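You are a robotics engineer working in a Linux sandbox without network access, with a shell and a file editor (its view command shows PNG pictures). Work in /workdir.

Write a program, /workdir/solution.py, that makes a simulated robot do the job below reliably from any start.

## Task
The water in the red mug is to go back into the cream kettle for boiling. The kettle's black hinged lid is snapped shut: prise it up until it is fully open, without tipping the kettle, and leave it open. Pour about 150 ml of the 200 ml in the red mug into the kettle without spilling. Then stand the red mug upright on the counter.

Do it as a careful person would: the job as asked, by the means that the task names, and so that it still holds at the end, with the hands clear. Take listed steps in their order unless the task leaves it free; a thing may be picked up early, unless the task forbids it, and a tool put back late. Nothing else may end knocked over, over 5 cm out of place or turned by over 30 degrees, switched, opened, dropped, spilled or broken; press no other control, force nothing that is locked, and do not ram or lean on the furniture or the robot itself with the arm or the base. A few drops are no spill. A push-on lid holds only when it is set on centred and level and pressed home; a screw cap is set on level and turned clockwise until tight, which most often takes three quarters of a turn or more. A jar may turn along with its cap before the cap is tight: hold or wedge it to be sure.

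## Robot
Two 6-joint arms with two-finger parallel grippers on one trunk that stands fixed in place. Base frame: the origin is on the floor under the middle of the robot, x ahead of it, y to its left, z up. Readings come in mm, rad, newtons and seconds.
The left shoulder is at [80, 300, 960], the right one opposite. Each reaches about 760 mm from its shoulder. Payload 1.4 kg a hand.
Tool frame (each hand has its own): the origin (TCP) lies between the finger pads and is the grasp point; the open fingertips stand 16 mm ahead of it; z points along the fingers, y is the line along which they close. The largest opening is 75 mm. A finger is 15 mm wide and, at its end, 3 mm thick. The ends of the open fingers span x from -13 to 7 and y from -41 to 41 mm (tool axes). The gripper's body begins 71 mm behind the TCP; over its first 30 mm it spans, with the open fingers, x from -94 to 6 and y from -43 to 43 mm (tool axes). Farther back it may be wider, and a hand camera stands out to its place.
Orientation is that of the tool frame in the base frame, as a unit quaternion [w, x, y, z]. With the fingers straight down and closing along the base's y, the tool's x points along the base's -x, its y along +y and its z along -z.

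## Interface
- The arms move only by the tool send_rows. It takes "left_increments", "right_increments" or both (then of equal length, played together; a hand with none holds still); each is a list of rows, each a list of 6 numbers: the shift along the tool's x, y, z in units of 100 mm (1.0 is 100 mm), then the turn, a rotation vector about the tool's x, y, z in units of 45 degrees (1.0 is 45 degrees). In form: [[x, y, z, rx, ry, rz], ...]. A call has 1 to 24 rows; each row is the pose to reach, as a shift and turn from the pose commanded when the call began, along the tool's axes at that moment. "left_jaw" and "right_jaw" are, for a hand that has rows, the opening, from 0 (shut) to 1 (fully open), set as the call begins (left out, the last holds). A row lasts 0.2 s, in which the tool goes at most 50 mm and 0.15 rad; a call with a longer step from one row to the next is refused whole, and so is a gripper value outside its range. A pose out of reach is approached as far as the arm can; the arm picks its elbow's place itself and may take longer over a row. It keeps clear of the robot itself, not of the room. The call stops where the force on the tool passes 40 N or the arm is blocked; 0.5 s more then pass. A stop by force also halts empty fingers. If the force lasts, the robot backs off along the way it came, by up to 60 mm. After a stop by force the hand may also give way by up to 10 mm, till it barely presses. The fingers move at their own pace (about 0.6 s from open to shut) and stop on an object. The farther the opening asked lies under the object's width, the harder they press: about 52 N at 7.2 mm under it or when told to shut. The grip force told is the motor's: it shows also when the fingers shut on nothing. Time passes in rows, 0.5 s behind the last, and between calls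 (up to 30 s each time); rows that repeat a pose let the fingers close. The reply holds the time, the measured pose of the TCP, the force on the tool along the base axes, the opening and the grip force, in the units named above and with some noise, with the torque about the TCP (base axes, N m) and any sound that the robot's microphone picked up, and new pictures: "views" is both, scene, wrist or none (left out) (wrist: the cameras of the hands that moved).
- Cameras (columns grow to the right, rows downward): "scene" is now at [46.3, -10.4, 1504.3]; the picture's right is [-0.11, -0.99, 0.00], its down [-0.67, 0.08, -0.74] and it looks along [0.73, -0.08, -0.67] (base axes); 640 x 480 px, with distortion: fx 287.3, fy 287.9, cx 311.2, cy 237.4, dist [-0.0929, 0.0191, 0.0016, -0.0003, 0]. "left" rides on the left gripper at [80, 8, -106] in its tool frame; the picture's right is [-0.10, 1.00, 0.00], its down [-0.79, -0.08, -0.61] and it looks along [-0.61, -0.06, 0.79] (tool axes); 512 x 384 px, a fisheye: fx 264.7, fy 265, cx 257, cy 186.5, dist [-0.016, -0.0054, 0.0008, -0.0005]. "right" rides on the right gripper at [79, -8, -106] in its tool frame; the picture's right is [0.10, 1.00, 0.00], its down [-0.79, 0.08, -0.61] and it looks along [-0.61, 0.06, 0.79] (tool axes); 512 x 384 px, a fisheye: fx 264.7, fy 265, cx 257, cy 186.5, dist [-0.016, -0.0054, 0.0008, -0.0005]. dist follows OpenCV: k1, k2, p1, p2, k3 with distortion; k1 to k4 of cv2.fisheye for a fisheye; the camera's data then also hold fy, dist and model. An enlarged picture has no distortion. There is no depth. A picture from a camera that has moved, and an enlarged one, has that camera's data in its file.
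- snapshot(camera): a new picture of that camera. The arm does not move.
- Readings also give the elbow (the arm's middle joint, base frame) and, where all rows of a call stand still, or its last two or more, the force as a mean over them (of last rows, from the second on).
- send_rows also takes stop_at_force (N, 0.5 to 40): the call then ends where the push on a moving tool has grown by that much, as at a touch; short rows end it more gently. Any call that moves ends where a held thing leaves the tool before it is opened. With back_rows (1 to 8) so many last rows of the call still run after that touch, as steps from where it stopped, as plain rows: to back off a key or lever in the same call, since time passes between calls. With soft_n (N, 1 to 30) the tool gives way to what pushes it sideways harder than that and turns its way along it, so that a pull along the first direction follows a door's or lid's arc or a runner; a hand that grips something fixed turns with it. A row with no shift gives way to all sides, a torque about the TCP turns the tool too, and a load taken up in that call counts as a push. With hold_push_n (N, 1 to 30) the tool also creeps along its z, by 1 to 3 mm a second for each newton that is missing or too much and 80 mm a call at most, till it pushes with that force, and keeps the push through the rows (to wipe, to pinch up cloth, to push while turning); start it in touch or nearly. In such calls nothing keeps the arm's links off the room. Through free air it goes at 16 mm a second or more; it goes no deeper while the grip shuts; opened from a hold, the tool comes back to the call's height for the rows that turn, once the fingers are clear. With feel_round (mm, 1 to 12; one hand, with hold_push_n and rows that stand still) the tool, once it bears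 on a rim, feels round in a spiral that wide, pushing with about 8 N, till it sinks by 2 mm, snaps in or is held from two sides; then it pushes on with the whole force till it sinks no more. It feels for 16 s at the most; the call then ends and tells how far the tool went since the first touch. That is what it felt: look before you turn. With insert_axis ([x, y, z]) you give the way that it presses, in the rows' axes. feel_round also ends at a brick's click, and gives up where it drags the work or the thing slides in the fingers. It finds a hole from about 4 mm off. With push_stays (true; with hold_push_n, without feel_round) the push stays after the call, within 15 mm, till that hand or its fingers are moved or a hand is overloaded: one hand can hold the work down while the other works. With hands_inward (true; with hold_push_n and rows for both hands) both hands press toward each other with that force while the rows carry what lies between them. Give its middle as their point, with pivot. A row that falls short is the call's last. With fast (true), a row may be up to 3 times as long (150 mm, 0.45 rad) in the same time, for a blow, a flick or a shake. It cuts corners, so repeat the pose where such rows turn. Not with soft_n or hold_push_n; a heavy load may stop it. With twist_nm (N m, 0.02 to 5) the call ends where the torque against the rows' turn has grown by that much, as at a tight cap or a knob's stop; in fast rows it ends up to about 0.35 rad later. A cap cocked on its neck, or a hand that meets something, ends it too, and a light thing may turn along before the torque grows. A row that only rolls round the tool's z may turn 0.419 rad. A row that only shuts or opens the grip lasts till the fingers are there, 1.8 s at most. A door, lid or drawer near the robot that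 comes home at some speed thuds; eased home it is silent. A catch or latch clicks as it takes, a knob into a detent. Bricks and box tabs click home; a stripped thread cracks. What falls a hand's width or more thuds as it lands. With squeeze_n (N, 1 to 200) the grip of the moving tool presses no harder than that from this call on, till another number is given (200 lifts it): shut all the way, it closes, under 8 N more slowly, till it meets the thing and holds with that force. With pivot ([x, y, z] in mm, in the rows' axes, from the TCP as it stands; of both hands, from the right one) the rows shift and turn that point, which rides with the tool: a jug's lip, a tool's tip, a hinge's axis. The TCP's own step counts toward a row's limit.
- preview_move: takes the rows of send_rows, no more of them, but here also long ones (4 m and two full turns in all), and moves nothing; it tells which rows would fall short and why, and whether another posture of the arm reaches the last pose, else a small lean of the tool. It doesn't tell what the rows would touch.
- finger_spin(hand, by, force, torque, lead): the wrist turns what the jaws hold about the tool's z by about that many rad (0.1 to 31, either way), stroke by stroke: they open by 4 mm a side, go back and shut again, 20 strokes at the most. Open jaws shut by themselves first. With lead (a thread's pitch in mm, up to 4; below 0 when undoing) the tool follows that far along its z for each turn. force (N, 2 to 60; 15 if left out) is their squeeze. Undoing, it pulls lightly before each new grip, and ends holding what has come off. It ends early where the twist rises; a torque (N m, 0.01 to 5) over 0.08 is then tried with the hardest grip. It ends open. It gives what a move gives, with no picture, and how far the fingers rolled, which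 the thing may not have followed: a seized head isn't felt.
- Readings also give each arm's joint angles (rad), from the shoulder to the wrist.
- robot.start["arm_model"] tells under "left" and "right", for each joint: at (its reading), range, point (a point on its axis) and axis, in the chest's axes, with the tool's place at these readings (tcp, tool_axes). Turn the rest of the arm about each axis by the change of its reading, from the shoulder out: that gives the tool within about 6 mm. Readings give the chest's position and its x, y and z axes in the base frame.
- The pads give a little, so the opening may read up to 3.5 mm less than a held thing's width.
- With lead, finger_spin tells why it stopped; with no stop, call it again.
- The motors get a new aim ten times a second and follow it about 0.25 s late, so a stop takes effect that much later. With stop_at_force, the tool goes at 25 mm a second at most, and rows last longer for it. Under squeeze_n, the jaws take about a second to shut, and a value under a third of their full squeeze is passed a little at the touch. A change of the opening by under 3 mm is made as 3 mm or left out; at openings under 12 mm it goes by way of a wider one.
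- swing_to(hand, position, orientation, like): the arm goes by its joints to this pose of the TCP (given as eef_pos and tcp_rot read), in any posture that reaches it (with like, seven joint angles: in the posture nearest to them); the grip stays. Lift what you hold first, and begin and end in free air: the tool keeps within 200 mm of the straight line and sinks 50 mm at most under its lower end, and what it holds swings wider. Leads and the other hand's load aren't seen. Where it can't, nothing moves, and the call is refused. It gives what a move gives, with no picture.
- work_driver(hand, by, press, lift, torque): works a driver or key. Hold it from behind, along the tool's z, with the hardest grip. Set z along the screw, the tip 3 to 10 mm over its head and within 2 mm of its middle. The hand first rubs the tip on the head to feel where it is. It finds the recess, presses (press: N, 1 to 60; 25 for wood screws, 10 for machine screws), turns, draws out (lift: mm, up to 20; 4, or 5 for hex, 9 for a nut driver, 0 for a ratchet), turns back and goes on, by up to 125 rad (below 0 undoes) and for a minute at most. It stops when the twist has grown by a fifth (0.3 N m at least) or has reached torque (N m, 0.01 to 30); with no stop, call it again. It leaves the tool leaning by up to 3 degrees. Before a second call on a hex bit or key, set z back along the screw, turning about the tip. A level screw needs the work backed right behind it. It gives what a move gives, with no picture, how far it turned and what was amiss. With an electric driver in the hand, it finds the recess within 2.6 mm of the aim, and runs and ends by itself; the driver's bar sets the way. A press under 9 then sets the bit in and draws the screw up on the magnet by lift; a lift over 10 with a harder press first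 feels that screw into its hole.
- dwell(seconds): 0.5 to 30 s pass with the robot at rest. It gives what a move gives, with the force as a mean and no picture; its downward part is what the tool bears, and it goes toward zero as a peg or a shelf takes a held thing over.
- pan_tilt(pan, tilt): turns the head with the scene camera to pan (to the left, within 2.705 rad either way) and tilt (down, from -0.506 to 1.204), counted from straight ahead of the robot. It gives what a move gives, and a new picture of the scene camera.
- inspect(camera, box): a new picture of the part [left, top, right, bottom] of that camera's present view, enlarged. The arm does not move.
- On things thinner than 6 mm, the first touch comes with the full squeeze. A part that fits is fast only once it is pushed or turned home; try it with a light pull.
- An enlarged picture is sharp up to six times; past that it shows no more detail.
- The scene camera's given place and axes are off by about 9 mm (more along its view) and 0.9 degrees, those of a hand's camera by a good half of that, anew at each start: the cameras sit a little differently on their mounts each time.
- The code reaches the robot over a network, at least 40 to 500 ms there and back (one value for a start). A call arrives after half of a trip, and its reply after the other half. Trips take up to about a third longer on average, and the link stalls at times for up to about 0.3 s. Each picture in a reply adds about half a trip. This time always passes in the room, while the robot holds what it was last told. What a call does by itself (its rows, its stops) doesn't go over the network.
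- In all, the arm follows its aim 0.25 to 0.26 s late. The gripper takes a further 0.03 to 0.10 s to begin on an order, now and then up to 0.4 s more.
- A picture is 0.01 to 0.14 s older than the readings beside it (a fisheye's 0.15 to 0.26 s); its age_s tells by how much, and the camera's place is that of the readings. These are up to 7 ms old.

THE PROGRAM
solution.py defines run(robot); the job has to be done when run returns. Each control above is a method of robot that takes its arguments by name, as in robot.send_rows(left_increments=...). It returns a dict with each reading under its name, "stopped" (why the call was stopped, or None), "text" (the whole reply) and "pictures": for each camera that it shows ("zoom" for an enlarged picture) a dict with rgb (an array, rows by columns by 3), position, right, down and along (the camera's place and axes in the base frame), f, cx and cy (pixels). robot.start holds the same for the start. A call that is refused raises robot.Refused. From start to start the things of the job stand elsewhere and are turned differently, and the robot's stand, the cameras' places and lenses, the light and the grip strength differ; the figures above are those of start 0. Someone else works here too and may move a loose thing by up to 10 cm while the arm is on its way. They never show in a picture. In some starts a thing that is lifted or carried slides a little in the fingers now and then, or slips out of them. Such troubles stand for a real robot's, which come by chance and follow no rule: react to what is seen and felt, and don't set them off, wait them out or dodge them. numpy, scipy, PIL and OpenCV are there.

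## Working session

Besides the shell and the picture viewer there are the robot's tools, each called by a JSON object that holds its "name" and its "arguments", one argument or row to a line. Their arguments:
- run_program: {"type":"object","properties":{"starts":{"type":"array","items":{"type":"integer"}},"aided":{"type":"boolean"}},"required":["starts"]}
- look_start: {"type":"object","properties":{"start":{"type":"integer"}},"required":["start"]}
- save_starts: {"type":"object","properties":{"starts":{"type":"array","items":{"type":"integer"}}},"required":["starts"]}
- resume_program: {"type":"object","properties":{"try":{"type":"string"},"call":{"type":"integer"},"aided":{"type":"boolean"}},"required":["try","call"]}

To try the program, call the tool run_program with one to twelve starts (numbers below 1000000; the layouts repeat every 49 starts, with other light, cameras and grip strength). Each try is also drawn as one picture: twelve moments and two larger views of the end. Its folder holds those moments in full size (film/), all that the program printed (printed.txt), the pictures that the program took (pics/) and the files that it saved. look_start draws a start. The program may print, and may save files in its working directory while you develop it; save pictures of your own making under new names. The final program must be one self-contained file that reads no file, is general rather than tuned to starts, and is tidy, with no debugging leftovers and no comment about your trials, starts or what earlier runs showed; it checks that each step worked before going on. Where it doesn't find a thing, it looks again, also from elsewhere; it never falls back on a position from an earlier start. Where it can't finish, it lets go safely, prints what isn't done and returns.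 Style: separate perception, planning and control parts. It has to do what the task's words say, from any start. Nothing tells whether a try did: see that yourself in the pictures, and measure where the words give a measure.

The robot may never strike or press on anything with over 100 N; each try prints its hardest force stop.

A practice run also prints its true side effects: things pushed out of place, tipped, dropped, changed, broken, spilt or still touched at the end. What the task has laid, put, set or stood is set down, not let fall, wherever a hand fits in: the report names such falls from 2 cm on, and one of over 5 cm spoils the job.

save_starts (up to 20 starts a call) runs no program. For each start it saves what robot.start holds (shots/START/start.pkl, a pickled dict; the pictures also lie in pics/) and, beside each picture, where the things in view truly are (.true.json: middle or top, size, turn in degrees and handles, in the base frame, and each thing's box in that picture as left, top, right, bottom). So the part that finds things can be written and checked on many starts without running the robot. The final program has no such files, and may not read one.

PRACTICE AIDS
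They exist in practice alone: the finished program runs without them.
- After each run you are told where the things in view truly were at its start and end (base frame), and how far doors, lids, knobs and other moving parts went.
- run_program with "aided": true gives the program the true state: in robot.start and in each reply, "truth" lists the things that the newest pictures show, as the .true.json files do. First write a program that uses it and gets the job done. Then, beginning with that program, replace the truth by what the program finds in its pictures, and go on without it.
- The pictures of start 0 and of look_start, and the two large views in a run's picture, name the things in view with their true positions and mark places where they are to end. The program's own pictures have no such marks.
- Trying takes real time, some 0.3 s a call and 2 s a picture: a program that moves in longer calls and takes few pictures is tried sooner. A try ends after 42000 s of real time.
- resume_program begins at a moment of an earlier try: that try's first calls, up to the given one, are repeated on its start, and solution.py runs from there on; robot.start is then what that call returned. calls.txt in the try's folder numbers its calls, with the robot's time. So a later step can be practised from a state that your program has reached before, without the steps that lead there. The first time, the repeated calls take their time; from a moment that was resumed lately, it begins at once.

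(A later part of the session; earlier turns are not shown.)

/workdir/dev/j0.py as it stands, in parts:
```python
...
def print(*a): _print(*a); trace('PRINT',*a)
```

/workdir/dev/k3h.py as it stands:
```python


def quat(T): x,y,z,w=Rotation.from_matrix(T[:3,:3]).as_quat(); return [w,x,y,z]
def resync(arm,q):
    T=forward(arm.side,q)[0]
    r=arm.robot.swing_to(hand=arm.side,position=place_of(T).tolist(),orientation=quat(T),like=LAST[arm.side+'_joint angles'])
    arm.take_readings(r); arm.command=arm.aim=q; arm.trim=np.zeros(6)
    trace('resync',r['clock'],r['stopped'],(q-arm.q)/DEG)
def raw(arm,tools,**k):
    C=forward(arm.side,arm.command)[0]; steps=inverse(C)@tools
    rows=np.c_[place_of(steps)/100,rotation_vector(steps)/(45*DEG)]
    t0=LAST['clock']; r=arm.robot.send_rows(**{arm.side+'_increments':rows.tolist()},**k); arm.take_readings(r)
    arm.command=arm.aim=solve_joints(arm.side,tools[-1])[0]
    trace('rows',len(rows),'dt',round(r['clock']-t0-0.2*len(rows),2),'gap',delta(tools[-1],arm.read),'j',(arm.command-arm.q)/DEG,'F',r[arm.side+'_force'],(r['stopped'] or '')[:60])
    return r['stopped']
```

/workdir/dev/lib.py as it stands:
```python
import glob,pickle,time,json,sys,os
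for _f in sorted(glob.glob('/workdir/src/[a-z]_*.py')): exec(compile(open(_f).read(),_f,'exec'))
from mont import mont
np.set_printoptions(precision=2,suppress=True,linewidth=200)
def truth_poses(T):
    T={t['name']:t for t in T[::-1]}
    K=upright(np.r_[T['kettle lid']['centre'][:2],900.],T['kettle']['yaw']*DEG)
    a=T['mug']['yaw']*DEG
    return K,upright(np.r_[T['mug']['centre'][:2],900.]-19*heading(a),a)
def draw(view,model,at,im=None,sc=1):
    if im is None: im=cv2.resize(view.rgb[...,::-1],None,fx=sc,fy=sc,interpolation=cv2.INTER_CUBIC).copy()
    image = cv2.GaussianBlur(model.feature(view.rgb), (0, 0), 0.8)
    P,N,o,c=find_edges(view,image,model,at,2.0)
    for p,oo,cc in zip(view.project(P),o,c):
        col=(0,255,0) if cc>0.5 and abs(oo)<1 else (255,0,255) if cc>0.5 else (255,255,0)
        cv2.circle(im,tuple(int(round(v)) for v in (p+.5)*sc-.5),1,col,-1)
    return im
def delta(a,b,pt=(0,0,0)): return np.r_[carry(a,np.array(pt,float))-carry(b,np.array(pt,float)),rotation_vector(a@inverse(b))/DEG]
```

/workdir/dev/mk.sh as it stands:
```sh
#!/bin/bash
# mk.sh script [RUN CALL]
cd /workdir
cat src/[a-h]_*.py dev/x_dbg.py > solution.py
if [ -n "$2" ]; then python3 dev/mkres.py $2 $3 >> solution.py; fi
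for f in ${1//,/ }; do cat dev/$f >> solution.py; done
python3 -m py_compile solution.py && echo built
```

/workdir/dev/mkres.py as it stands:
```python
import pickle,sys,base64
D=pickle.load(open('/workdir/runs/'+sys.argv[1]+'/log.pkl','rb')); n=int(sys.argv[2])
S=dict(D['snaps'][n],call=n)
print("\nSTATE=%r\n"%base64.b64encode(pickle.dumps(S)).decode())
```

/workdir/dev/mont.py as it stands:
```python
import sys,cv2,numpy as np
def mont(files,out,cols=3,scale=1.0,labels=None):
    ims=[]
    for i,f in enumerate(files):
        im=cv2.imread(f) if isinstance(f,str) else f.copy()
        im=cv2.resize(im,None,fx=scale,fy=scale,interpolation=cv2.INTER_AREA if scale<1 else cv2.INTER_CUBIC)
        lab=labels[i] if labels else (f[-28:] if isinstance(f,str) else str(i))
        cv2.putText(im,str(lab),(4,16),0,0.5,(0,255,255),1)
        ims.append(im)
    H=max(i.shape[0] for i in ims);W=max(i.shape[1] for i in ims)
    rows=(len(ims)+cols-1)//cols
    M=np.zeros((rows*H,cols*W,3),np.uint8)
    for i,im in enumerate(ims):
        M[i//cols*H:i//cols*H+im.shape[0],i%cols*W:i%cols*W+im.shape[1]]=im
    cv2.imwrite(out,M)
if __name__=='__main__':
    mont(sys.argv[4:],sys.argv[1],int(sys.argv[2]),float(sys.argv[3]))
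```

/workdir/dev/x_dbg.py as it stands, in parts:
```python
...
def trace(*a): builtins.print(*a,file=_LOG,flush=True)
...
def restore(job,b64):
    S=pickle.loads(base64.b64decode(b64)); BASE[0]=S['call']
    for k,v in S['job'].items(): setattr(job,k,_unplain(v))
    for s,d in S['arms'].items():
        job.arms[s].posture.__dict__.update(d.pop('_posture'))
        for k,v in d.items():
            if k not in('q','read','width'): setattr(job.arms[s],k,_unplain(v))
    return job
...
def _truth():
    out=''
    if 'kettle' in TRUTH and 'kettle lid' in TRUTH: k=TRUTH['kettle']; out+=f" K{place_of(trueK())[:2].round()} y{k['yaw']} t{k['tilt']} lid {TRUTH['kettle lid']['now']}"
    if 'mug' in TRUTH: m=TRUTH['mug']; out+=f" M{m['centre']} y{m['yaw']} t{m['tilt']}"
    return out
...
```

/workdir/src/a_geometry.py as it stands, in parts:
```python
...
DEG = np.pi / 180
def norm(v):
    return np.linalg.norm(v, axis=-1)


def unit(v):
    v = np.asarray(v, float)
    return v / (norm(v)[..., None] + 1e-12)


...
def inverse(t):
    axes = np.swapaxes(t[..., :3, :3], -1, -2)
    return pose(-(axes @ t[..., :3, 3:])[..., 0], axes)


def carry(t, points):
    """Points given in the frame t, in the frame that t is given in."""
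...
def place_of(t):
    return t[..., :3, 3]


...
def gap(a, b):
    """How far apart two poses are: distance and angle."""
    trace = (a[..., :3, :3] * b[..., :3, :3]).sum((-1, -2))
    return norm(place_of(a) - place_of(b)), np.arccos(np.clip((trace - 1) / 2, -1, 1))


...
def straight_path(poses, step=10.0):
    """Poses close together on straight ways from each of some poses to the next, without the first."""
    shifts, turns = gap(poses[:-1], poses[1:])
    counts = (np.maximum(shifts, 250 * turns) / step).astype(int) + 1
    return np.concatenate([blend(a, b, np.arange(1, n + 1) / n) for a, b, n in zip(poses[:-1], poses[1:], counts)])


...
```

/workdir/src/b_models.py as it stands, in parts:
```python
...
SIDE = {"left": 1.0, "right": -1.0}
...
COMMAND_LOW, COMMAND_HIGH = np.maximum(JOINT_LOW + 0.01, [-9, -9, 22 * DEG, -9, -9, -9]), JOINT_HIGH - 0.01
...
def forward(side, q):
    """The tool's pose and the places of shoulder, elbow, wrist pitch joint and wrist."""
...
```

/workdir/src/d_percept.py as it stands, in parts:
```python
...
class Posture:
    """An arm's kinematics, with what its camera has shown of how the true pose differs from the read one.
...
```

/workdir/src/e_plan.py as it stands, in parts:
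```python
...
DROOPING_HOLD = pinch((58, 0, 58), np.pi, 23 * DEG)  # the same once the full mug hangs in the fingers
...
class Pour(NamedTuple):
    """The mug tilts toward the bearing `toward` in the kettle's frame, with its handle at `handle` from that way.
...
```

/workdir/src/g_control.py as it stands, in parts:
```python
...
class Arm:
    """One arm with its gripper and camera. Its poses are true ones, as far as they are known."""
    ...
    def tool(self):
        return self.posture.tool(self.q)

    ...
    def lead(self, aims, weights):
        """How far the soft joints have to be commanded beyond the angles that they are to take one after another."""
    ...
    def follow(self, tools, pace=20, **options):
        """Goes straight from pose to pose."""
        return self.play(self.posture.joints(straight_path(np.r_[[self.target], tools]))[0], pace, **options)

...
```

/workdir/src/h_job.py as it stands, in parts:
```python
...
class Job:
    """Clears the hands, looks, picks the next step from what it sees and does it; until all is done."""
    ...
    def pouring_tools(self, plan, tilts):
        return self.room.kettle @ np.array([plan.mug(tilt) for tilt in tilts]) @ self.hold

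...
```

```bash
cd /workdir; cut -c1-200 runs/029_start47/trace.txt | grep -v "standing\|look" | head -50
```

```text
resync 15.7 None [ 0.  -0.2  0.1 -0.2  0.  -0.1]
rows 4 dt 0.7 gap [-0.8  0.5 -5.2 -0.1  0.4  0.2] j [ 0.1  0.5  0.5 -0.6  0.  -0.2] F [3.3, 0.7, 2.1] 
rows 2 dt 0.7 gap [-1.7  0.6 -8.3 -0.   0.9  0.1] j [ 0.1  1.   0.5 -0.5 -0.  -0. ] F [0.1, -0.4, 2.6] 
rows 2 dt 0.6 gap [ -4.6   0.  -17.1  -0.    2.1   0.1] j [-0.   2.   0.9 -0.7  0.1 -0.1] F [-2.8, -0.5, 7.5] 
rows 16 dt 0.7 gap [ -4.6   0.  -17.   -0.    2.2   0.1] j [-0.   2.   0.8 -0.6  0.1 -0.1] F [-2.7, 0.0, 8.2] 
rows 2 dt 0.7 gap [ -9.3  -0.5 -26.3  -0.1   3.7  -0. ] j [-0.   2.8  1.3 -0.4 -0.1 -0.1] F [-5.8, 0.4, 9.2] 
rows 16 dt 0.7 gap [ -9.8  -0.4 -26.1  -0.1   3.9   0.1] j [-0.   2.8  1.1  0.1 -0.  -0.2] F [-6.1, -0.3, 11.0] 
rows 2 dt 0.6 gap [-14.7   0.5 -35.6  -0.1   5.4   0.2] j [ 0.1  3.6  1.6  0.2  0.  -0.2] F [-9.7, 0.3, 13.6] 
rows 16 dt 0.7 gap [-15.4   0.1 -35.5  -0.1   5.7   0.2] j [-0.   3.5  1.5  0.7  0.1 -0.2] F [-8.4, 0.0, 13.1] 
rows 2 dt 0.7 gap [-20.3  -0.6 -44.4  -0.1   7.5   0.1] j [-0.1  4.4  1.6  1.5 -0.  -0.2] F [-8.8, 0.0, 13.9] 
rows 16 dt 0.7 gap [-22.2  -0.5 -44.3  -0.2   7.9  -0.1] j [ 0.   4.1  1.6  2.2 -0.2 -0.1] F [-9.7, -0.2, 15.2] 
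rows 2 dt 0.6 gap [-27.1  -0.2 -53.6  -0.2   9.5  -0.1] j [ 0.1  5.   1.8  2.7 -0.3 -0.1] F [-13.8, -0.1, 18.6] 
rows 16 dt 0.7 gap [-30.1  -0.2 -53.2  -0.2  10.3  -0.1] j [ 0.1  4.5  1.7  4.2 -0.3 -0.1] F [-10.9, -0.8, 16.5] 
rows 2 dt 0.7 gap [-34.9  -0.7 -60.9  -0.2  11.7  -0.1] j [-0.   5.1  1.9  4.7 -0.2 -0.1] F [-16.7, -0.7, 20.1] 
rows 16 dt 0.7 gap [-37.4  -0.3 -62.1  -0.3  12.4   0. ] j [ 0.   4.8  1.9  5.6 -0.2 -0.2] F [-12.4, -0.6, 18.5] 
END still 120
rows 4 dt 0.6 gap [ 22.9  -0.7  73.2  -0.  -13.2  -0.2] j [-0.  -7.2 -1.  -5.  -0.1  0.1] F [-1.1, 0.0, -4.2] 
resync 50.4 None [ 0.  -0.4 -0.6  0.9 -0.4 -0. ]
rows 4 dt 0.7 gap [-0.3 -0.9 -4.1 -0.2  0.4 -0.1] j [-0.   0.5  0.2 -0.3 -0.2 -0.1] F [0.1, 0.7, 2.6] 
rows 2 dt 0.6 gap [-2.2 -0.3 -7.9 -0.2  0.9 -0.1] j [ 0.1  0.8  0.5 -0.5 -0.3 -0. ] F [-0.1, 0.0, 2.8] 
rows 2 dt 0.7 gap [ -5.8  -0.9 -16.9  -0.3   2.3  -0.1] j [ 0.   1.7  0.9 -0.4 -0.3 -0.1] F [-2.3, -0.2, 7.7] 
rows 16 dt 0.7 gap [ -7.2  -3.1 -17.1  -0.5   2.6  -0.2] j [-0.2  1.6  0.9  0.1 -0.3 -0.4] F [-2.6, 1.5, 5.5] 
rows 2 dt 0.7 gap [ -9.6  -3.  -26.3  -0.6   3.8  -0.3] j [-0.2  2.8  1.3 -0.2 -0.5 -0.4] F [-5.8, 0.3, 10.4] 
rows 16 dt 0.6 gap [-11.6  -3.8 -26.   -0.4   4.4  -0. ] j [-0.5  2.6  0.9  0.9  0.1 -0.6] F [-7.2, 0.3, 10.5] 
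rows 2 dt 0.7 gap [-15.1  -3.7 -35.3  -0.5   5.7  -0.2] j [-0.4  3.5  1.4  0.7 -0.2 -0.5] F [-7.6, 0.6, 13.5] 
rows 16 dt 0.7 gap [-17.7  -4.4 -35.2  -0.7   6.4  -0.3] j [-0.4  3.2  1.2  2.  -0.4 -0.6] F [-6.8, 1.1, 11.9] 
rows 2 dt 0.7 gap [-20.6  -4.3 -44.3  -0.8   7.6  -0.5] j [-0.3  4.3  1.5  1.8 -0.7 -0.5] F [-10.4, 1.4, 13.6] 
rows 16 dt 0.6 gap [-24.7  -4.9 -44.1  -0.7   8.5  -0.4] j [-0.4  3.7  1.5  3.3 -0.4 -0.5] F [-9.1, 2.3, 13.9] 
rows 2 dt 0.7 gap [-27.9  -4.5 -53.3  -0.9   9.9  -0.5] j [-0.2  4.8  1.5  3.6 -0.8 -0.5] F [-11.9, 0.8, 17.9] 
rows 16 dt 0.7 gap [-31.4  -5.5 -53.2  -0.8  10.7  -0.5] j [-0.5  4.3  1.5  4.9 -0.5 -0.6] F [-10.1, 1.2, 14.2] 
rows 2 dt 0.7 gap [-35.2  -5.2 -62.3  -0.9  12.1  -0.5] j [-0.4  5.3  1.7  5.2 -0.7 -0.6] F [-10.0, 1.2, 15.3] 
rows 16 dt 0.6 gap [-38.4  -5.5 -62.   -1.   12.8  -0.7] j [-0.3  4.7  1.8  6.4 -0.8 -0.5] F [-11.1, 1.3, 15.3] 
END slow 120
rows 4 dt 0.7 gap [ 23.9   1.6  73.    0.4 -13.6   0.3] j [ 0.  -7.2 -0.7 -5.8  0.4  0.1] F [-3.2, -1.0, -3.9] 
resync 85.1 None [-0.1 -0.4 -0.5  0.6 -0.5 -0.3]
real 108 calls 41 in calls 105
```

```bash
cd /workdir; cat > dev/k2.py <<'EOF'

@guarded
def run(robot):
    J=restore(Job(robot),STATE); arm=J.arms['left']; c0=arm.command.copy()
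    plan=Pour(10*DEG,90*DEG,10.0,12.0); got=[]
    def fake(aims,**k): got.append(np.clip(aims+arm.lead(aims,[arm.weight]),COMMAND_LOW,COMMAND_HIGH))
    arm.send=fake
    arm.follow(J.pouring_tools(plan,np.linspace(25,38,5)[1:]*DEG),15)
    Q=got[0]; trace(np.r_[[c0],Q]/DEG); T=forward('left',Q)[0]; trace(place_of(T))
    for name,parts in (('rep',[np.r_[T,T[-1:],T[-1:],T[-1:]]]),('split',[T[:5],T[5:]]),('same',[T]),('slow',[straight_path(np.r_[[forward('left',c0)[0]],T],8)])):
        trace(name)
        for p in parts:
            if raw(arm,p): break
        resync(arm,c0)
EOF
dev/mk.sh k3h.py,k2.py 025_start47 90
```

```text
built
```

{"name": "resume_program", "arguments": {
  "try": "025_start47",
  "call": 90,
  "aided": true
}}

```text
start 47: the program ran to its end; ended at 180 s after 9 calls; force stops 0; side effects: mug red is still touched; picture: runs/030_start47/film.png
truly, at the start (base frame, mm): kettle lid middle [604.0, 123.0, 1099.0], turned to -0.0 degrees (shut 0.0, open 82.0); mug middle [461.0, -81.0, 947.0], turned -177.0 degrees; kettle middle [605.0, 151.0, 998.0], turned 90.0 degrees; tea counter top [560.0, 50.0, 900.0], turned -90.0 degrees; sponge middle [500.0, 580.0, 916.0]; parts carton middle [548.0, -294.0, 533.0], turned -93.0 degrees; left tea cupboard door middle [395.0, 445.0, 477.0], turned to 0.0 degrees (shut 0.0, open 100.0)
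truly, at the end (base frame, mm): kettle lid middle [574.0, 160.0, 1156.0], turned to 81.8 degrees (shut 0.0, open 82.0); mug middle [498.0, -7.0, 1149.0], turned 168.0 degrees; kettle middle [565.0, 140.0, 998.0], turned 63.0 degrees; tea counter top [560.0, 50.0, 900.0], turned -90.0 degrees; mug middle [835.0, 100.0, 947.0], turned 136.0 degrees
truly, parts that move: kettle lid turns from 0 (shut) to 82 (open) degrees: -0 at the start, -0 to 82 on the way, 81.8 at the end; left tea cupboard door turns from 0 (shut) to 100 (open) degrees: 0 at the start, 0 to 0 on the way, 0 at the end
```

```bash
cd /workdir; cut -c1-220 runs/030_start47/trace.txt
```

```text
[[-36.1   7.   71.3  27.1   9.2 -40.2]
 [-34.8   5.5  72.5  26.2   7.  -40.8]
 [-32.7   4.5  73.3  25.7   3.9 -42. ]
 [-30.6   3.6  73.9  25.2   0.7 -43.2]
 [-28.4   2.8  74.4  24.8  -2.5 -44.5]
 [-26.1   2.1  74.8  24.5  -5.8 -45.8]
 [-25.    1.8  75.   24.3  -7.4 -46.4]]
[[ 465.6    8.4 1240.4]
 [ 466.9   17.4 1245.8]
 [ 468.    26.5 1251. ]
 [ 469.1   35.8 1256. ]
 [ 470.2   45.2 1260.8]
 [ 470.7   49.9 1263.1]]
rep
   TEXT 168.5 ['stopped in row 9 (left hand): the arm was blocked; the commanded pose is now the measured one']
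rows 9 dt 1.1 gap [  7.3  -3.3  84.   -8.7 -14.5  -0.4] j [  0.6  -3.1  -1.8 -12.   -1.4  -1.3] F [-2.4, 0.7, -2.1] stopped in row 9 (left hand): the arm was blocked; the comma
resync 169.5 None [ 0.1 -1.6 -2.8 -7.2  0.5 -0.1]
split
rows 5 dt 0.7 gap [-2.2 -0.  60.1 -5.9 -9.8 -0.1] j [ 0.1 -3.2 -0.7 -7.6 -0.5 -0.8] F [7.3, -3.9, 2.2] 
rows 1 dt 0.7 gap [-0.6  0.4 59.7 -5.8 -9.8 -0.2] j [ 0.4 -2.8 -1.  -7.6 -0.9 -0.9] F [9.0, -3.9, 2.8] 
resync 173.1 None [-0.1 -1.2 -2.7 -6.1  0.8 -0. ]
same
   TEXT 175.4 ['stopped in row 6 (left hand): the arm was blocked; the commanded pose is now the measured one']
rows 6 dt 1.1 gap [  4.8  -4.3  80.6  -8.1 -13.4  -0.3] j [  0.2  -2.8  -2.3 -10.6  -1.   -1.3] F [-2.5, 1.5, -3.3] stopped in row 6 (left hand): the arm was blocked; the comma
resync 176.4 None [-0.  -1.8 -2.4 -7.1  0.7 -0. ]
slow
rows 11 dt 0.7 gap [-1.4 -0.8 59.7 -5.8 -9.6 -0.3] j [ 0.2 -2.7 -1.2 -7.4 -0.8 -1. ] F [5.6, -3.4, 0.7] 
resync 180.3 None [-0.  -1.3 -2.7 -5.9  0.6 -0.1]
real 601 calls 9 in calls 601
```

```bash
cd /workdir; cat > dev/y1.py <<'EOF'
from lib import *
np.set_printoptions(precision=1)
for f in sorted(glob.glob('runs/02[0-5]_*/log.pkl')):
    try: L=pickle.load(open(f,'rb'))
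    except Exception as e: continue
    if not isinstance(L,dict) or 'sent' not in L: continue
    S=[e for e in L['sent'] if 'cmd' in e]; prev={}
    for i,e in enumerate(S):
        T=lambda q: forward(e['side'],q)[0]
        g=gap(T(e['cmd']),T(e['q'])); p=prev.get(e['side']); prev[e['side']]=e
        if g[0]>56 and p is not None and not (f[5:16]=='025_start47' and e['side']=='left'):
            d=place_of(T(e['cmd']))-place_of(T(p['cmd'])); v=place_of(T(e['cmd']))-place_of(T(e['q']))
            print(f[5:-8],e.get('call',i),'gap',round(g[0]),round(g[1]/DEG,1),'was',round(gap(T(p['cmd']),T(p['q']))[0]),'step',round(norm(d)),'along',round(v@unit(d)),'F',np.array(e['F']),round(norm(np.array(e['F'])),1))
EOF
dev/r y1 | head -70
```

```text
020_start12 83 gap 70 11.4 was 54 step 17 along 70 F [ 1.6 -0.8  8.7] 8.9
020_start12 84 gap 86 14.7 was 70 step 17 along 85 F [-0.3  0.5 13.3] 13.3
020_start12 120 gap 58 10.0 was 54 step 70 along 53 F [-4.5  6.  -8.6] 11.4
020_start12 121 gap 58 9.9 was 58 step 0 along 0 F [-2.4  5.3 -7.7] 9.7
020_start12 128 gap 62 12.4 was 53 step 61 along 35 F [ 4.1 -4.4 -0.2] 6.0
020_start12 129 gap 62 12.4 was 62 step 0 along 0 F [ 3.1 -3.7 -1.4] 5.0
020_start12 130 gap 60 12.3 was 62 step 12 along -13 F [ 3.  -2.3 -1.6] 4.1
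020_start12 131 gap 58 12.0 was 60 step 5 along -43 F [ 1.2 -1.7 -3.2] 3.8
020_start12 132 gap 56 11.5 was 58 step 3 along -34 F [-4.4  5.1 -9.8] 11.9
020_start12 134 gap 57 11.1 was 54 step 3 along -38 F [-2.8  3.4 -7. ] 8.3
020_start12 135 gap 65 12.8 was 57 step 43 along 24 F [ 2.7 -2.8 -2. ] 4.4
020_start12 136 gap 65 12.9 was 65 step 0 along 0 F [ 2.4 -2.2 -2.2] 3.9
020_start12 137 gap 65 13.2 was 65 step 4 along 21 F [ 3.6 -2.4 -1.7] 4.6
020_start12 138 gap 65 12.7 was 65 step 8 along 50 F [ 3.3 -3.  -2. ] 4.9
020_start12 139 gap 67 13.1 was 65 step 5 along -5 F [ 2.  -1.6 -4.1] 4.8
020_start12 140 gap 64 12.8 was 67 step 5 along -16 F [ 2.4 -2.7 -1.2] 3.8
020_start12 141 gap 66 12.7 was 64 step 3 along -56 F [ 4.5 -2.6 -2.4] 5.7
020_start12 142 gap 62 12.1 was 66 step 4 along -54 F [ 4.  -2.6 -1.7] 5.1
020_start12 143 gap 62 12.1 was 62 step 0 along 0 F [ 4.  -2.5 -1.9] 5.1
020_start12 144 gap 62 12.1 was 62 step 7 along 26 F [-3.   2.6 -7.4] 8.4
020_start12 145 gap 61 11.9 was 62 step 4 along 31 F [-3.1  2.6 -8. ] 9.0
020_start12 146 gap 61 11.9 was 61 step 3 along -20 F [-5.7  4.4 -9. ] 11.5
020_start17 50 gap 63 10.2 was 45 step 71 along 61 F [-5.   6.4 -9.9] 12.8
020_start17 51 gap 63 10.2 was 63 step 0 along 0 F [-0.9  1.  -8.2] 8.3
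020_start17 57 gap 61 11.7 was 39 step 65 along 42 F [ 5.1 -4.1 -1. ] 6.6
020_start17 58 gap 61 11.7 was 61 step 0 along 0 F [ 4.4 -3.8 -0.6] 5.8
020_start17 59 gap 60 11.8 was 61 step 24 along -13 F [ 7.9 -4.1 -0.5] 8.9
020_start17 60 gap 59 11.3 was 60 step 10 along 45 F [ 8.8 -5.  -0.4] 10.1
020_start17 61 gap 58 10.9 was 59 step 2 along 9 F [ 4.8 -3.1 -1.2] 5.8
020_start17 62 gap 64 12.3 was 58 step 44 along 31 F [ 6.1 -4.2  0.1] 7.4
020_start17 63 gap 65 12.3 was 64 step 0 along 0 F [ 3.5 -3.6 -2.2] 5.5
020_start17 64 gap 66 12.1 was 65 step 6 along 3 F [ 6.1 -3.6 -0.2] 7.1
020_start17 65 gap 66 12.4 was 66 step 5 along -3 F [ 7.6 -3.7  0.8] 8.5
020_start17 66 gap 67 12.7 was 66 step 5 along 2 F [ 3.8 -1.8 -2.7] 5.0
020_start17 67 gap 67 12.8 was 67 step 3 along -52 F [ 4.8 -2.1 -1.9] 5.6
020_start17 68 gap 64 11.9 was 67 step 3 along -52 F [ 4.  -1.9 -1.6] 4.7
020_start17 69 gap 64 11.9 was 64 step 0 along 0 F [ 3.4 -1.7 -2.4] 4.5
020_start17 70 gap 61 11.6 was 64 step 3 along -33 F [ 4.5 -1.8 -1.2] 5.0
020_start17 71 gap 61 11.6 was 61 step 3 along -49 F [ 5.1 -1.2 -1.2] 5.4
020_start17 72 gap 58 10.8 was 61 step 3 along -45 F [ 5.8 -2.9 -0.4] 6.5
020_start17 73 gap 56 10.6 was 58 step 3 along -42 F [ 3.3 -1.2 -3.6] 5.0
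020_start17 74 gap 56 10.6 was 56 step 0 along 0 F [ 4.3 -2.  -2.2] 5.2
020_start36 156 gap 73 12.3 was 56 step 20 along 72 F [-13.4  -5.2  25.6] 29.4
020_start36 157 gap 80 14.1 was 73 step 9 along 78 F [-12.7  -4.   26.9] 30.0
020_start36 158 gap 89 16.1 was 80 step 9 along 86 F [-11.5  -6.7  28. ] 31.0
020_start36 159 gap 96 17.7 was 89 step 9 along 93 F [-11.6  -5.6  27.6] 30.5
020_start36 160 gap 100 17.8 was 96 step 4 along 99 F [-14.2  -4.4  29.9] 33.4
020_start36 163 gap 68 11.5 was 15 step 118 along 44 F [13.4  9.  25.5] 30.2
025_start47 405 gap 61 10.9 was 43 step 141 along 55 F [-10.5  -2.8 -10.2] 14.9
025_start47 407 gap 60 10.9 was 61 step 0 along 0 F [-6.7 -0.7 -7.8] 10.3
025_start47 408 gap 72 12.4 was 60 step 8 along 21 F [ 3.4  0.4 -3.9] 5.2
025_start47 409 gap 66 11.6 was 72 step 63 along 28 F [ 0.8  0.4 -5.5] 5.6
025_start47 410 gap 66 11.6 was 66 step 0 along 0 F [-2.2 -1.5 -7. ] 7.5
025_start47 411 gap 60 10.4 was 66 step 13 along 57 F [ -8.7  -5.3 -11.4] 15.3
025_start47 412 gap 57 10.0 was 60 step 4 along -53 F [-3.8 -1.2 -6.9] 8.0
025_start47 413 gap 58 10.2 was 57 step 3 along -51 F [-4.  -3.  -6.7] 8.4
025_start47 416 gap 68 11.7 was 54 step 14 along 5 F [ 4.9  4.5 -0.6] 6.7
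025_start47 417 gap 75 12.7 was 68 step 12 along 74 F [ 6.1  5.  -1.7] 8.1
025_start47 418 gap 72 12.4 was 75 step 3 along 70 F [ 4.4  6.  -2.3] 7.8
```

```bash
cd /workdir; cat > dev/y1.py <<'EOF'
from lib import *
np.set_printoptions(precision=1)
for f in sorted(glob.glob('runs/02[0-5]_*/log.pkl')):
    try: L=pickle.load(open(f,'rb'))
    except Exception as e: continue
    if not isinstance(L,dict) or 'sent' not in L: continue
    S=[e for e in L['sent'] if 'cmd' in e]; out=[]
    for i,e in enumerate(S):
        if f[5:16]=='025_start47' and e['side']=='left' and e['call']>90: continue
        P=Posture(e['side'])
        if len(e['state'])!=len(P.state): continue
        P.state=e['state']; C=forward(e['side'],e['cmd'])[0]
        g=gap(C,P.tool(e['q'])); r=gap(C,forward(e['side'],e['q'])[0])
        out.append((g[0],g[1]/DEG,r[0],r[1]/DEG,e.get('call',i),norm(np.array(e['F']))))
    out=np.array(out)
    if len(out) and out[:,2].max()>45:
        print(f[5:-8]); print(out[np.argsort(-out[:,0])[:6]]); print(out[np.argsort(-out[:,1])[:3]])
        if f[5:16]=='025_start47': print('left',out[(out[:,4]>83)&(out[:,4]<91)])
EOF
dev/r y1 | head -70; sed -n '/^class Posture/,/^class [A-Z]/p' src/*.py | head -70
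```

```text
020_start12
[[100.4  23.   86.4  14.7  84.   13.3]
 [ 84.2  19.8  70.4  11.4  83.    8.9]
 [ 67.5  16.6  54.    8.2  82.    7.6]
 [ 58.4  12.5  61.7  12.4 129.    5. ]
 [ 58.2  12.5  61.5  12.4 128.    6. ]
 [ 55.8  11.4  53.5  10.9 127.    4.8]]
[[100.4  23.   86.4  14.7  84.   13.3]
 [ 84.2  19.8  70.4  11.4  83.    8.9]
 [ 67.5  16.6  54.    8.2  82.    7.6]]
020_start17
[[77.5 14.7 61.2 11.7 58.   5.8]
 [77.4 14.7 61.1 11.7 57.   6.6]
 [76.9 14.4 67.2 12.8 67.   5.6]
 [76.6 14.5 67.  12.7 66.   5. ]
 [76.  10.1 63.2 10.2 50.  12.8]
 [75.8 14.4 66.4 12.4 65.   8.5]]
[[77.5 14.7 61.2 11.7 58.   5.8]
 [77.4 14.7 61.1 11.7 57.   6.6]
 [69.9 14.7 60.5 11.8 59.   8.9]]
020_start36
[[ 97.9  18.6  99.7  17.8 160.   33.4]
 [ 94.1  18.5  95.9  17.7 159.   30.5]
 [ 86.9  17.   88.6  16.1 158.   31. ]
 [ 78.8  15.   80.4  14.1 157.   30. ]
 [ 71.7  13.2  73.1  12.3 156.   29.4]
 [ 65.9  12.6  68.1  11.5 163.   30.2]]
[[ 97.9  18.6  99.7  17.8 160.   33.4]
 [ 94.1  18.5  95.9  17.7 159.   30.5]
 [ 86.9  17.   88.6  16.1 158.   31. ]]
021_start17
[[66.5 10.7 55.6 10.2 76.   4.8]
 [66.5 10.7 55.6 10.2 82.   5. ]
 [53.4  9.7 41.   7.5 84.  10.1]]
[[66.5 10.7 55.6 10.2 76.   4.8]
 [66.5 10.7 55.6 10.2 82.   5. ]
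 [53.4  9.7 41.   7.5 84.  10.1]]
025_start36
[[ 58.8  11.9  47.6  10.1 161.    3.9]
 [ 58.5  11.4  47.2   9.6 162.    3.7]
 [ 53.    8.4  50.7   9.5 158.   10.6]
 [ 52.9   8.2  50.5   9.3 160.    8.8]
 [ 50.3   8.1  37.9   7.7 165.    9.3]
 [ 49.8   9.5  40.9   8.  163.    8.4]]
[[ 58.8  11.9  47.6  10.1 161.    3.9]
 [ 58.5  11.4  47.2   9.6 162.    3.7]
 [ 46.1   9.7  39.9   8.1 171.    3.7]]
025_start47
[[ 77.2  16.7  60.5  11.2  89.    5.1]
 [ 76.9  16.6  54.   10.2  90.   15.1]
 [ 76.9  16.8  60.2  11.2  88.    6.1]
 [ 72.3  11.   75.   12.7 417.    8.1]
 [ 70.2  14.1  54.    9.6  86.    5.7]
 [ 70.2  14.1  54.    9.6  84.    8.4]]
[[55.5 17.2 41.3  9.1 87.   3.8]
 [76.9 16.8 60.2 11.2 88.   6.1]
 [77.2 16.7 60.5 11.2 89.   5.1]]
left [[70.2 14.1 54.   9.6 84.   8.4]
 [70.2 14.1 54.   9.6 86.   5.7]
 [55.5 17.2 41.3  9.1 87.   3.8]
 [76.9 16.8 60.2 11.2 88.   6.1]
 [77.2 16.7 60.5 11.2 89.   5.1]
 [76.9 16.6 54.  10.2 90.  15.1]]
class Posture:
    """An arm's kinematics, with what its camera has shown of how the true pose differs from the read one.

    A Kalman filter holds an offset for each joint, and a shift and turn of the tool that drift as it moves.
    """

    def __init__(self, side):
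        self.side, self.state = side, np.zeros(12)
        self.spread = np.diag(np.square(np.r_[[2.5 * DEG] * 6, [8.0] * 3, [1.0 * DEG] * 3]))

    def tool(self, q, state=None):
        state = self.state if state is None else state
        return forward(self.side, q + state[..., :6])[0] @ pose(state[..., 6:9], rotation(state[..., 9:]))

    def joints(self, tool):
        """The joint angles for tool poses, and how far they stay from any limit (in degrees, or 2 mm of reach)."""
        q, spare = solve_joints(self.side, tool @ inverse(pose(self.state[6:9], rotation(self.state[9:]))), 12 * DEG)
        q = q - self.state[:6]
        return q, np.minimum(np.minimum(q - JOINT_LOW, JOINT_HIGH - q).min(-1) / DEG, spare / 2)

    def loosen(self, shift, turn):
        self.spread[6:, 6:] += spread_of(shift, turn, turn)

    def sensitivity(self, q, point):
        """How a point that rides with the tool shifts and turns with each part of the state."""
        tool = self.tool(q)
        return offset_of(self.tool(q, self.state + 1e-4 * np.eye(12)), tool, carry(inverse(tool), point)).T / 1e-4

    def spread_at(self, q, point):
        rows = self.sensitivity(q, point)
        return rows @ self.spread @ rows.T

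    def learn(self, q, model, expected, spread, sighting):
        """Takes in that a thing, expected at a pose with this spread in all, was seen elsewhere."""
        rows, stiffness = self.sensitivity(q, carry(expected, model.MIDDLE)), np.linalg.inv(spread)
        gain = self.spread @ rows.T @ stiffness
        self.state = self.state - gain @ offset_of(sighting.pose, expected, model.MIDDLE)
        self.spread = self.spread - gain @ (spread - np.linalg.inv(stiffness + sighting.firmness / 8)) @ gain.T


# ======================================================================================
# Planning
# ======================================================================================

ENOUGH, PLENTY = 6.0, 14.0  # ease: degrees from a joint's limit, or mm from an obstacle


def grid(*values):
    """Every combination of some values, as one array for each."""
    return [column.ravel() for column in np.meshgrid(*values, indexing="ij")]


def parked_joints(side):
    """An arm out to its side, where it hides nothing from the head."""
    return np.array([0.9 * SIDE[side], -0.1, 1.75, 1.3, 0, 0])


def finger_balls(opening):
    """Balls (x, y, z, radius) that fill the fingers, in the tool frame."""
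    one = np.array([(0, 2, 12, 5), (-20, 4, -8, 6), (0, 7, -25, 7), (-38, 7, -24, 7), (-4, 12, -45, 12), (-56, 12, -46, 12)])
    one = one + (0, opening / 2, 0, 0)
    return np.r_[one, one * (1, -1, 1, 1)]


def body_balls(opening):
    """Balls that fill the gripper's body, its motor and its camera."""
    reach = max(45.0, opening / 2 + 31) - 15
    plate = [(x, y, -78, 19) for x in (-10, -44, -79) for y in (-reach, 0, reach)]
    rest = [(-44, 0, -115, 32), (-44, 0, -145, 32), (-80, 0, -108, 17),
            (5, 0, -122, 13), (30, 0, -121, 14), (55, 0, -120, 16), (88, 0, -118, 24)]
```

```bash
cd /workdir; cat > dev/k2.py <<'EOF'

@guarded
def run(robot):
    J=restore(Job(robot),STATE); arm=J.arms['left']; c0=arm.command.copy()
    plan=Pour(10*DEG,90*DEG,10.0,12.0); got=[]
    def fake(aims,**k): got.append(np.clip(aims+arm.lead(aims,[arm.weight]),COMMAND_LOW,COMMAND_HIGH))
    arm.send=fake
    arm.follow(J.pouring_tools(plan,np.linspace(25,38,5)[1:]*DEG),15)
    Q=got[0]; T=forward('left',Q)[0]
    g=np.array([0,1,1,1,0,0])*Arm.FRICTION
    for name,p,k in (('relax1',forward('left',np.r_[Q,[Q[-1],Q[-1]+g]])[0],{}),('relax2',forward('left',np.r_[Q,[Q[-1],Q[-1]+2*g]])[0],{}),('fast',T,dict(fast=True)),('twist',T,dict(twist_nm=5)),('soft',T,dict(soft_n=30)),('same',T,{})):
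        trace(name)
        raw(arm,p,**k); trace('    q',arm.q/DEG,place_of(arm.read),_truth())
        resync(arm,c0)
EOF
dev/mk.sh k3h.py,k2.py 025_start47 90
```

```text
built
```

{"name": "resume_program", "arguments": {
  "try": "025_start47",
  "call": 90,
  "aided": true
}}

```text
start 47: the program ran to its end; ended at 185 s after 12 calls; force stops 0; side effects: mug red is still touched; picture: runs/031_start47/film.png
truly, at the start (base frame, mm): kettle lid middle [604.0, 123.0, 1099.0], turned to -0.0 degrees (shut 0.0, open 82.0); mug middle [461.0, -81.0, 947.0], turned -177.0 degrees; kettle middle [605.0, 151.0, 998.0], turned 90.0 degrees; tea counter top [560.0, 50.0, 900.0], turned -90.0 degrees; sponge middle [500.0, 580.0, 916.0]; parts carton middle [548.0, -294.0, 533.0], turned -93.0 degrees; left tea cupboard door middle [395.0, 445.0, 477.0], turned to 0.0 degrees (shut 0.0, open 100.0)
truly, at the end (base frame, mm): kettle lid middle [574.0, 160.0, 1156.0], turned to 81.8 degrees (shut 0.0, open 82.0); mug middle [499.0, -7.0, 1153.0], turned 168.0 degrees; kettle middle [565.0, 140.0, 998.0], turned 63.0 degrees; tea counter top [560.0, 50.0, 900.0], turned -90.0 degrees; mug middle [835.0, 100.0, 947.0], turned 136.0 degrees
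truly, parts that move: kettle lid turns from 0 (shut) to 82 (open) degrees: -0 at the start, -0 to 82 on the way, 81.8 at the end; left tea cupboard door turns from 0 (shut) to 100 (open) degrees: 0 at the start, 0 to 0 on the way, 0 at the end
```

```bash
cd /workdir; cut -c1-220 runs/031_start47/trace.txt
```

```text
relax1
rows 8 dt 0.6 gap [ 1.9 -0.9 55.9 -5.6 -9.  -0.1] j [ 0.3 -2.1 -1.5 -7.  -0.7 -1.1] F [3.9, -2.7, 1.3] 
    q [-25.3   4.5  76.9  31.6  -6.7 -45.3] [ 471.    49.8 1198.6]  K[552. 115.] y63.0 t0 lid 82.0 M[513.0, 36.0, 1172.0] y169.0 t38
resync 168.8 None [ 0.1 -1.2 -2.7 -6.1  0.7 -0.3]
relax2
rows 8 dt 0.8 gap [ 3.6 -1.4 50.5 -5.  -8.7 -0. ] j [ 0.2 -2.  -1.  -7.1 -0.5 -0.7] F [4.0, -2.0, 1.5] 
    q [-25.2   4.8  76.8  32.1  -6.9 -45.7] [ 471.4   49.3 1195.4]  K[552. 115.] y63.0 t0 lid 82.0 M[513.0, 36.0, 1169.0] y169.0 t39
resync 172.2 None [ 0.  -1.4 -2.5 -6.4  0.6  0.2]
fast
   TEXT 174.6 ['stopped in row 6 (left hand): the arm was blocked; the commanded pose is now the measured one']
rows 6 dt 1.2 gap [  4.7  -3.3  84.5  -8.4 -14.3  -0.2] j [  0.3  -3.3  -2.  -11.3  -1.   -1.3] F [-0.8, -0.4, -2.9] stopped in row 6 (left hand): the arm was blocked; the comma
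    q [-25.3   5.2  77.   35.6  -6.4 -45.2] [ 466.    53.2 1178.6]  K[552. 115.] y63.0 t0 lid 81.7 M[507.0, 41.0, 1153.0] y169.0 t38
resync 175.6 None [-0.1 -1.7 -2.7 -7.2  0.7 -0.1]
twist
   TEXT 178.0 ['stopped in row 6 (left hand): the arm was blocked; the commanded pose is now the measured one']
rows 6 dt 1.2 gap [  5.5  -5.   80.7  -8.2 -13.7  -0.3] j [  0.1  -2.9  -2.  -11.2  -0.9  -1.4] F [-1.4, 0.6, -1.0] stopped in row 6 (left hand): the arm was blocked; the comma
    q [-25.1   4.7  77.   35.5  -6.5 -45. ] [ 465.2   54.9 1182.4]  K[552. 115.] y63.0 t0 lid 81.8 M[504.0, 43.0, 1155.0] y168.0 t38
resync 179.0 None [-0.1 -1.7 -2.4 -7.   1.   0.1]
soft
   TEXT 181.4 ['stopped in row 6 (left hand): the arm was blocked; the commanded pose is now the measured one']
rows 6 dt 1.2 gap [  5.5  -3.5  81.6  -8.3 -13.9  -0.2] j [  0.3  -3.1  -1.8 -11.4  -1.   -1.3] F [-0.7, 0.0, -2.1] stopped in row 6 (left hand): the arm was blocked; the comma
    q [-25.3   5.   76.8  35.7  -6.4 -45.1] [ 465.2   53.4 1181.5]  K[552. 115.] y63.0 t0 lid 81.8 M[504.0, 41.0, 1155.0] y167.0 t38
resync 182.4 None [ 0.  -1.9 -1.9 -7.4  0.8 -0.1]
same
rows 6 dt 0.6 gap [-1.3 -0.4 59.7 -5.6 -9.8 -0.4] j [ 0.2 -2.7 -1.2 -7.4 -0.8 -0.7] F [0.0, -0.9, -5.1] 
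    q [-25.2   4.6  76.2  31.7  -6.6 -45.7] [ 472.    50.3 1203.4]  K[552. 115.] y63.0 t0 lid 81.8 M[512.0, 36.0, 1176.0] y167.0 t39
resync 185.2 None [ 0.1 -1.4 -2.3 -6.4  0.6 -0. ]
real 876 calls 12 in calls 876
```

```bash
cd /workdir; cat > dev/y1.py <<'EOF'
from lib import *
np.set_printoptions(precision=0)
K=np.array([80.,80,80,10,10,10])*1000; mid=carry(inverse(DROOPING_HOLD),45*Z)
def lead(side,q,w=4.96):
    n=forward(side,q+1e-4*np.r_[np.zeros((1,6)),np.eye(6)])[0]; h=carry(n,mid)[...,2]; return w*(h[1:]-h[0])/1e-4/K
for f in sorted(glob.glob('runs/02[1-5]_*/log.pkl')):
    L=pickle.load(open(f,'rb')); S=[e for e in L['sent'] if 'cmd' in e]; out=f[5:-8]
    for side in SIDE:
        E=[e for e in S if e['side']==side and np.any(e['state']) and 5<e['width']<18]
        if not E: continue
        e=E[-1]; P=Posture(side); P.state=e['state']; out+=f' | {side} off {delta(P.tool(e["q"]),forward(side,e["q"])[0])[:3]}'
        for q5 in (0,30,55):
            q=np.array([-25*SIDE[side],10,72,33,q5*SIDE[side],-40*SIDE[side]])*DEG
            g=gap(forward(side,q+lead(side,q))[0],P.tool(q)); out+=f'  {g[0]:.0f}/{g[1]/DEG:.1f}'
    print(out)
for q5 in (0,30,55):
    q=np.array([-25,10,72,33,q5,-40])*DEG; print(q5,gap(forward('left',q+lead('left',q))[0],forward('left',q)[0]))
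EOF
dev/r y1 | head -70
```

```text
021_start17 | left off [-11.  19.  -6.]  68/12.7  62/14.0  47/13.3
022_start0 | left off [ 9.  9. -3.]  66/10.4  59/9.3  44/7.6 | right off [ 2.  6. -7.]  60/12.5  57/11.9  45/10.0
022_start36 | right off [ 5. -6. -2.]  65/9.4  59/9.5  43/8.9
023_start18 | left off [14.  7. -9.]  74/13.6  68/14.3  53/13.0 | right off [  0.   7. -11.]  66/14.4  61/15.1  47/14.0
023_start23 | left off [-2. 11. -1.]  62/10.2  57/9.4  43/7.8 | right off [-5. 14.  4.]  55/7.9  52/6.8  40/5.0
023_start24 | left off [-17.   2.   2.]  63/9.0  60/8.4  49/7.0 | right off [-1.  0. -6.]  62/12.2  59/11.2  46/9.1
023_start36 | right off [ 4. -8. -2.]  65/8.7  59/8.8  44/8.4
024_start1 | right off [  1. -12.  -5.]  75/10.3  70/10.6  56/9.9
024_start16 | right off [-7. -6. -6.]  74/10.4  70/9.0  55/7.6
024_start18 | left off [ 12.   9. -10.]  72/10.1  66/11.0  50/10.5 | right off [  6.   9. -12.]  68/14.7  62/15.1  48/13.6
024_start19 | right off [ 3. -7. -3.]  70/11.6  65/13.1  51/12.6
024_start24 | left off [-16.   3.   3.]  60/9.3  57/8.6  46/7.2 | right off [ 1. -2. -5.]  62/12.5  58/11.5  45/9.3
024_start27 | right off [-0. -2.  7.]  47/8.2  46/9.2  40/8.5
024_start35 | right off [-23.  -5.   1.]  73/9.1  69/8.3  55/6.7
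024_start39 | right off [22. -9. -4.]  74/9.9  67/10.4  50/9.5
024_start4 | left off [-0. -3.  8.]  45/7.4  44/6.9  34/5.5
024_start43 | right off [  8. -11.  -1.]  72/11.5  65/12.2  49/11.3
024_start47
024_start7 | right off [ -4. -19.  -8.]  79/13.6  73/13.4  57/12.0
025_start36 | right off [ 3. -9. -1.]  64/10.5  59/10.5  46/9.2
025_start47 | left off [ -9.   6. -13.]  77/14.1  72/15.7  55/15.4 | right off [-12.   6.   2.]  61/9.6  57/8.2  45/6.2
0 (np.float64(58.36988710295659), np.float64(0.19335367744997284))
30 (np.float64(54.05725040459195), np.float64(0.1868435779479193))
55 (np.float64(40.70054930250001), np.float64(0.15762092596778932))
```

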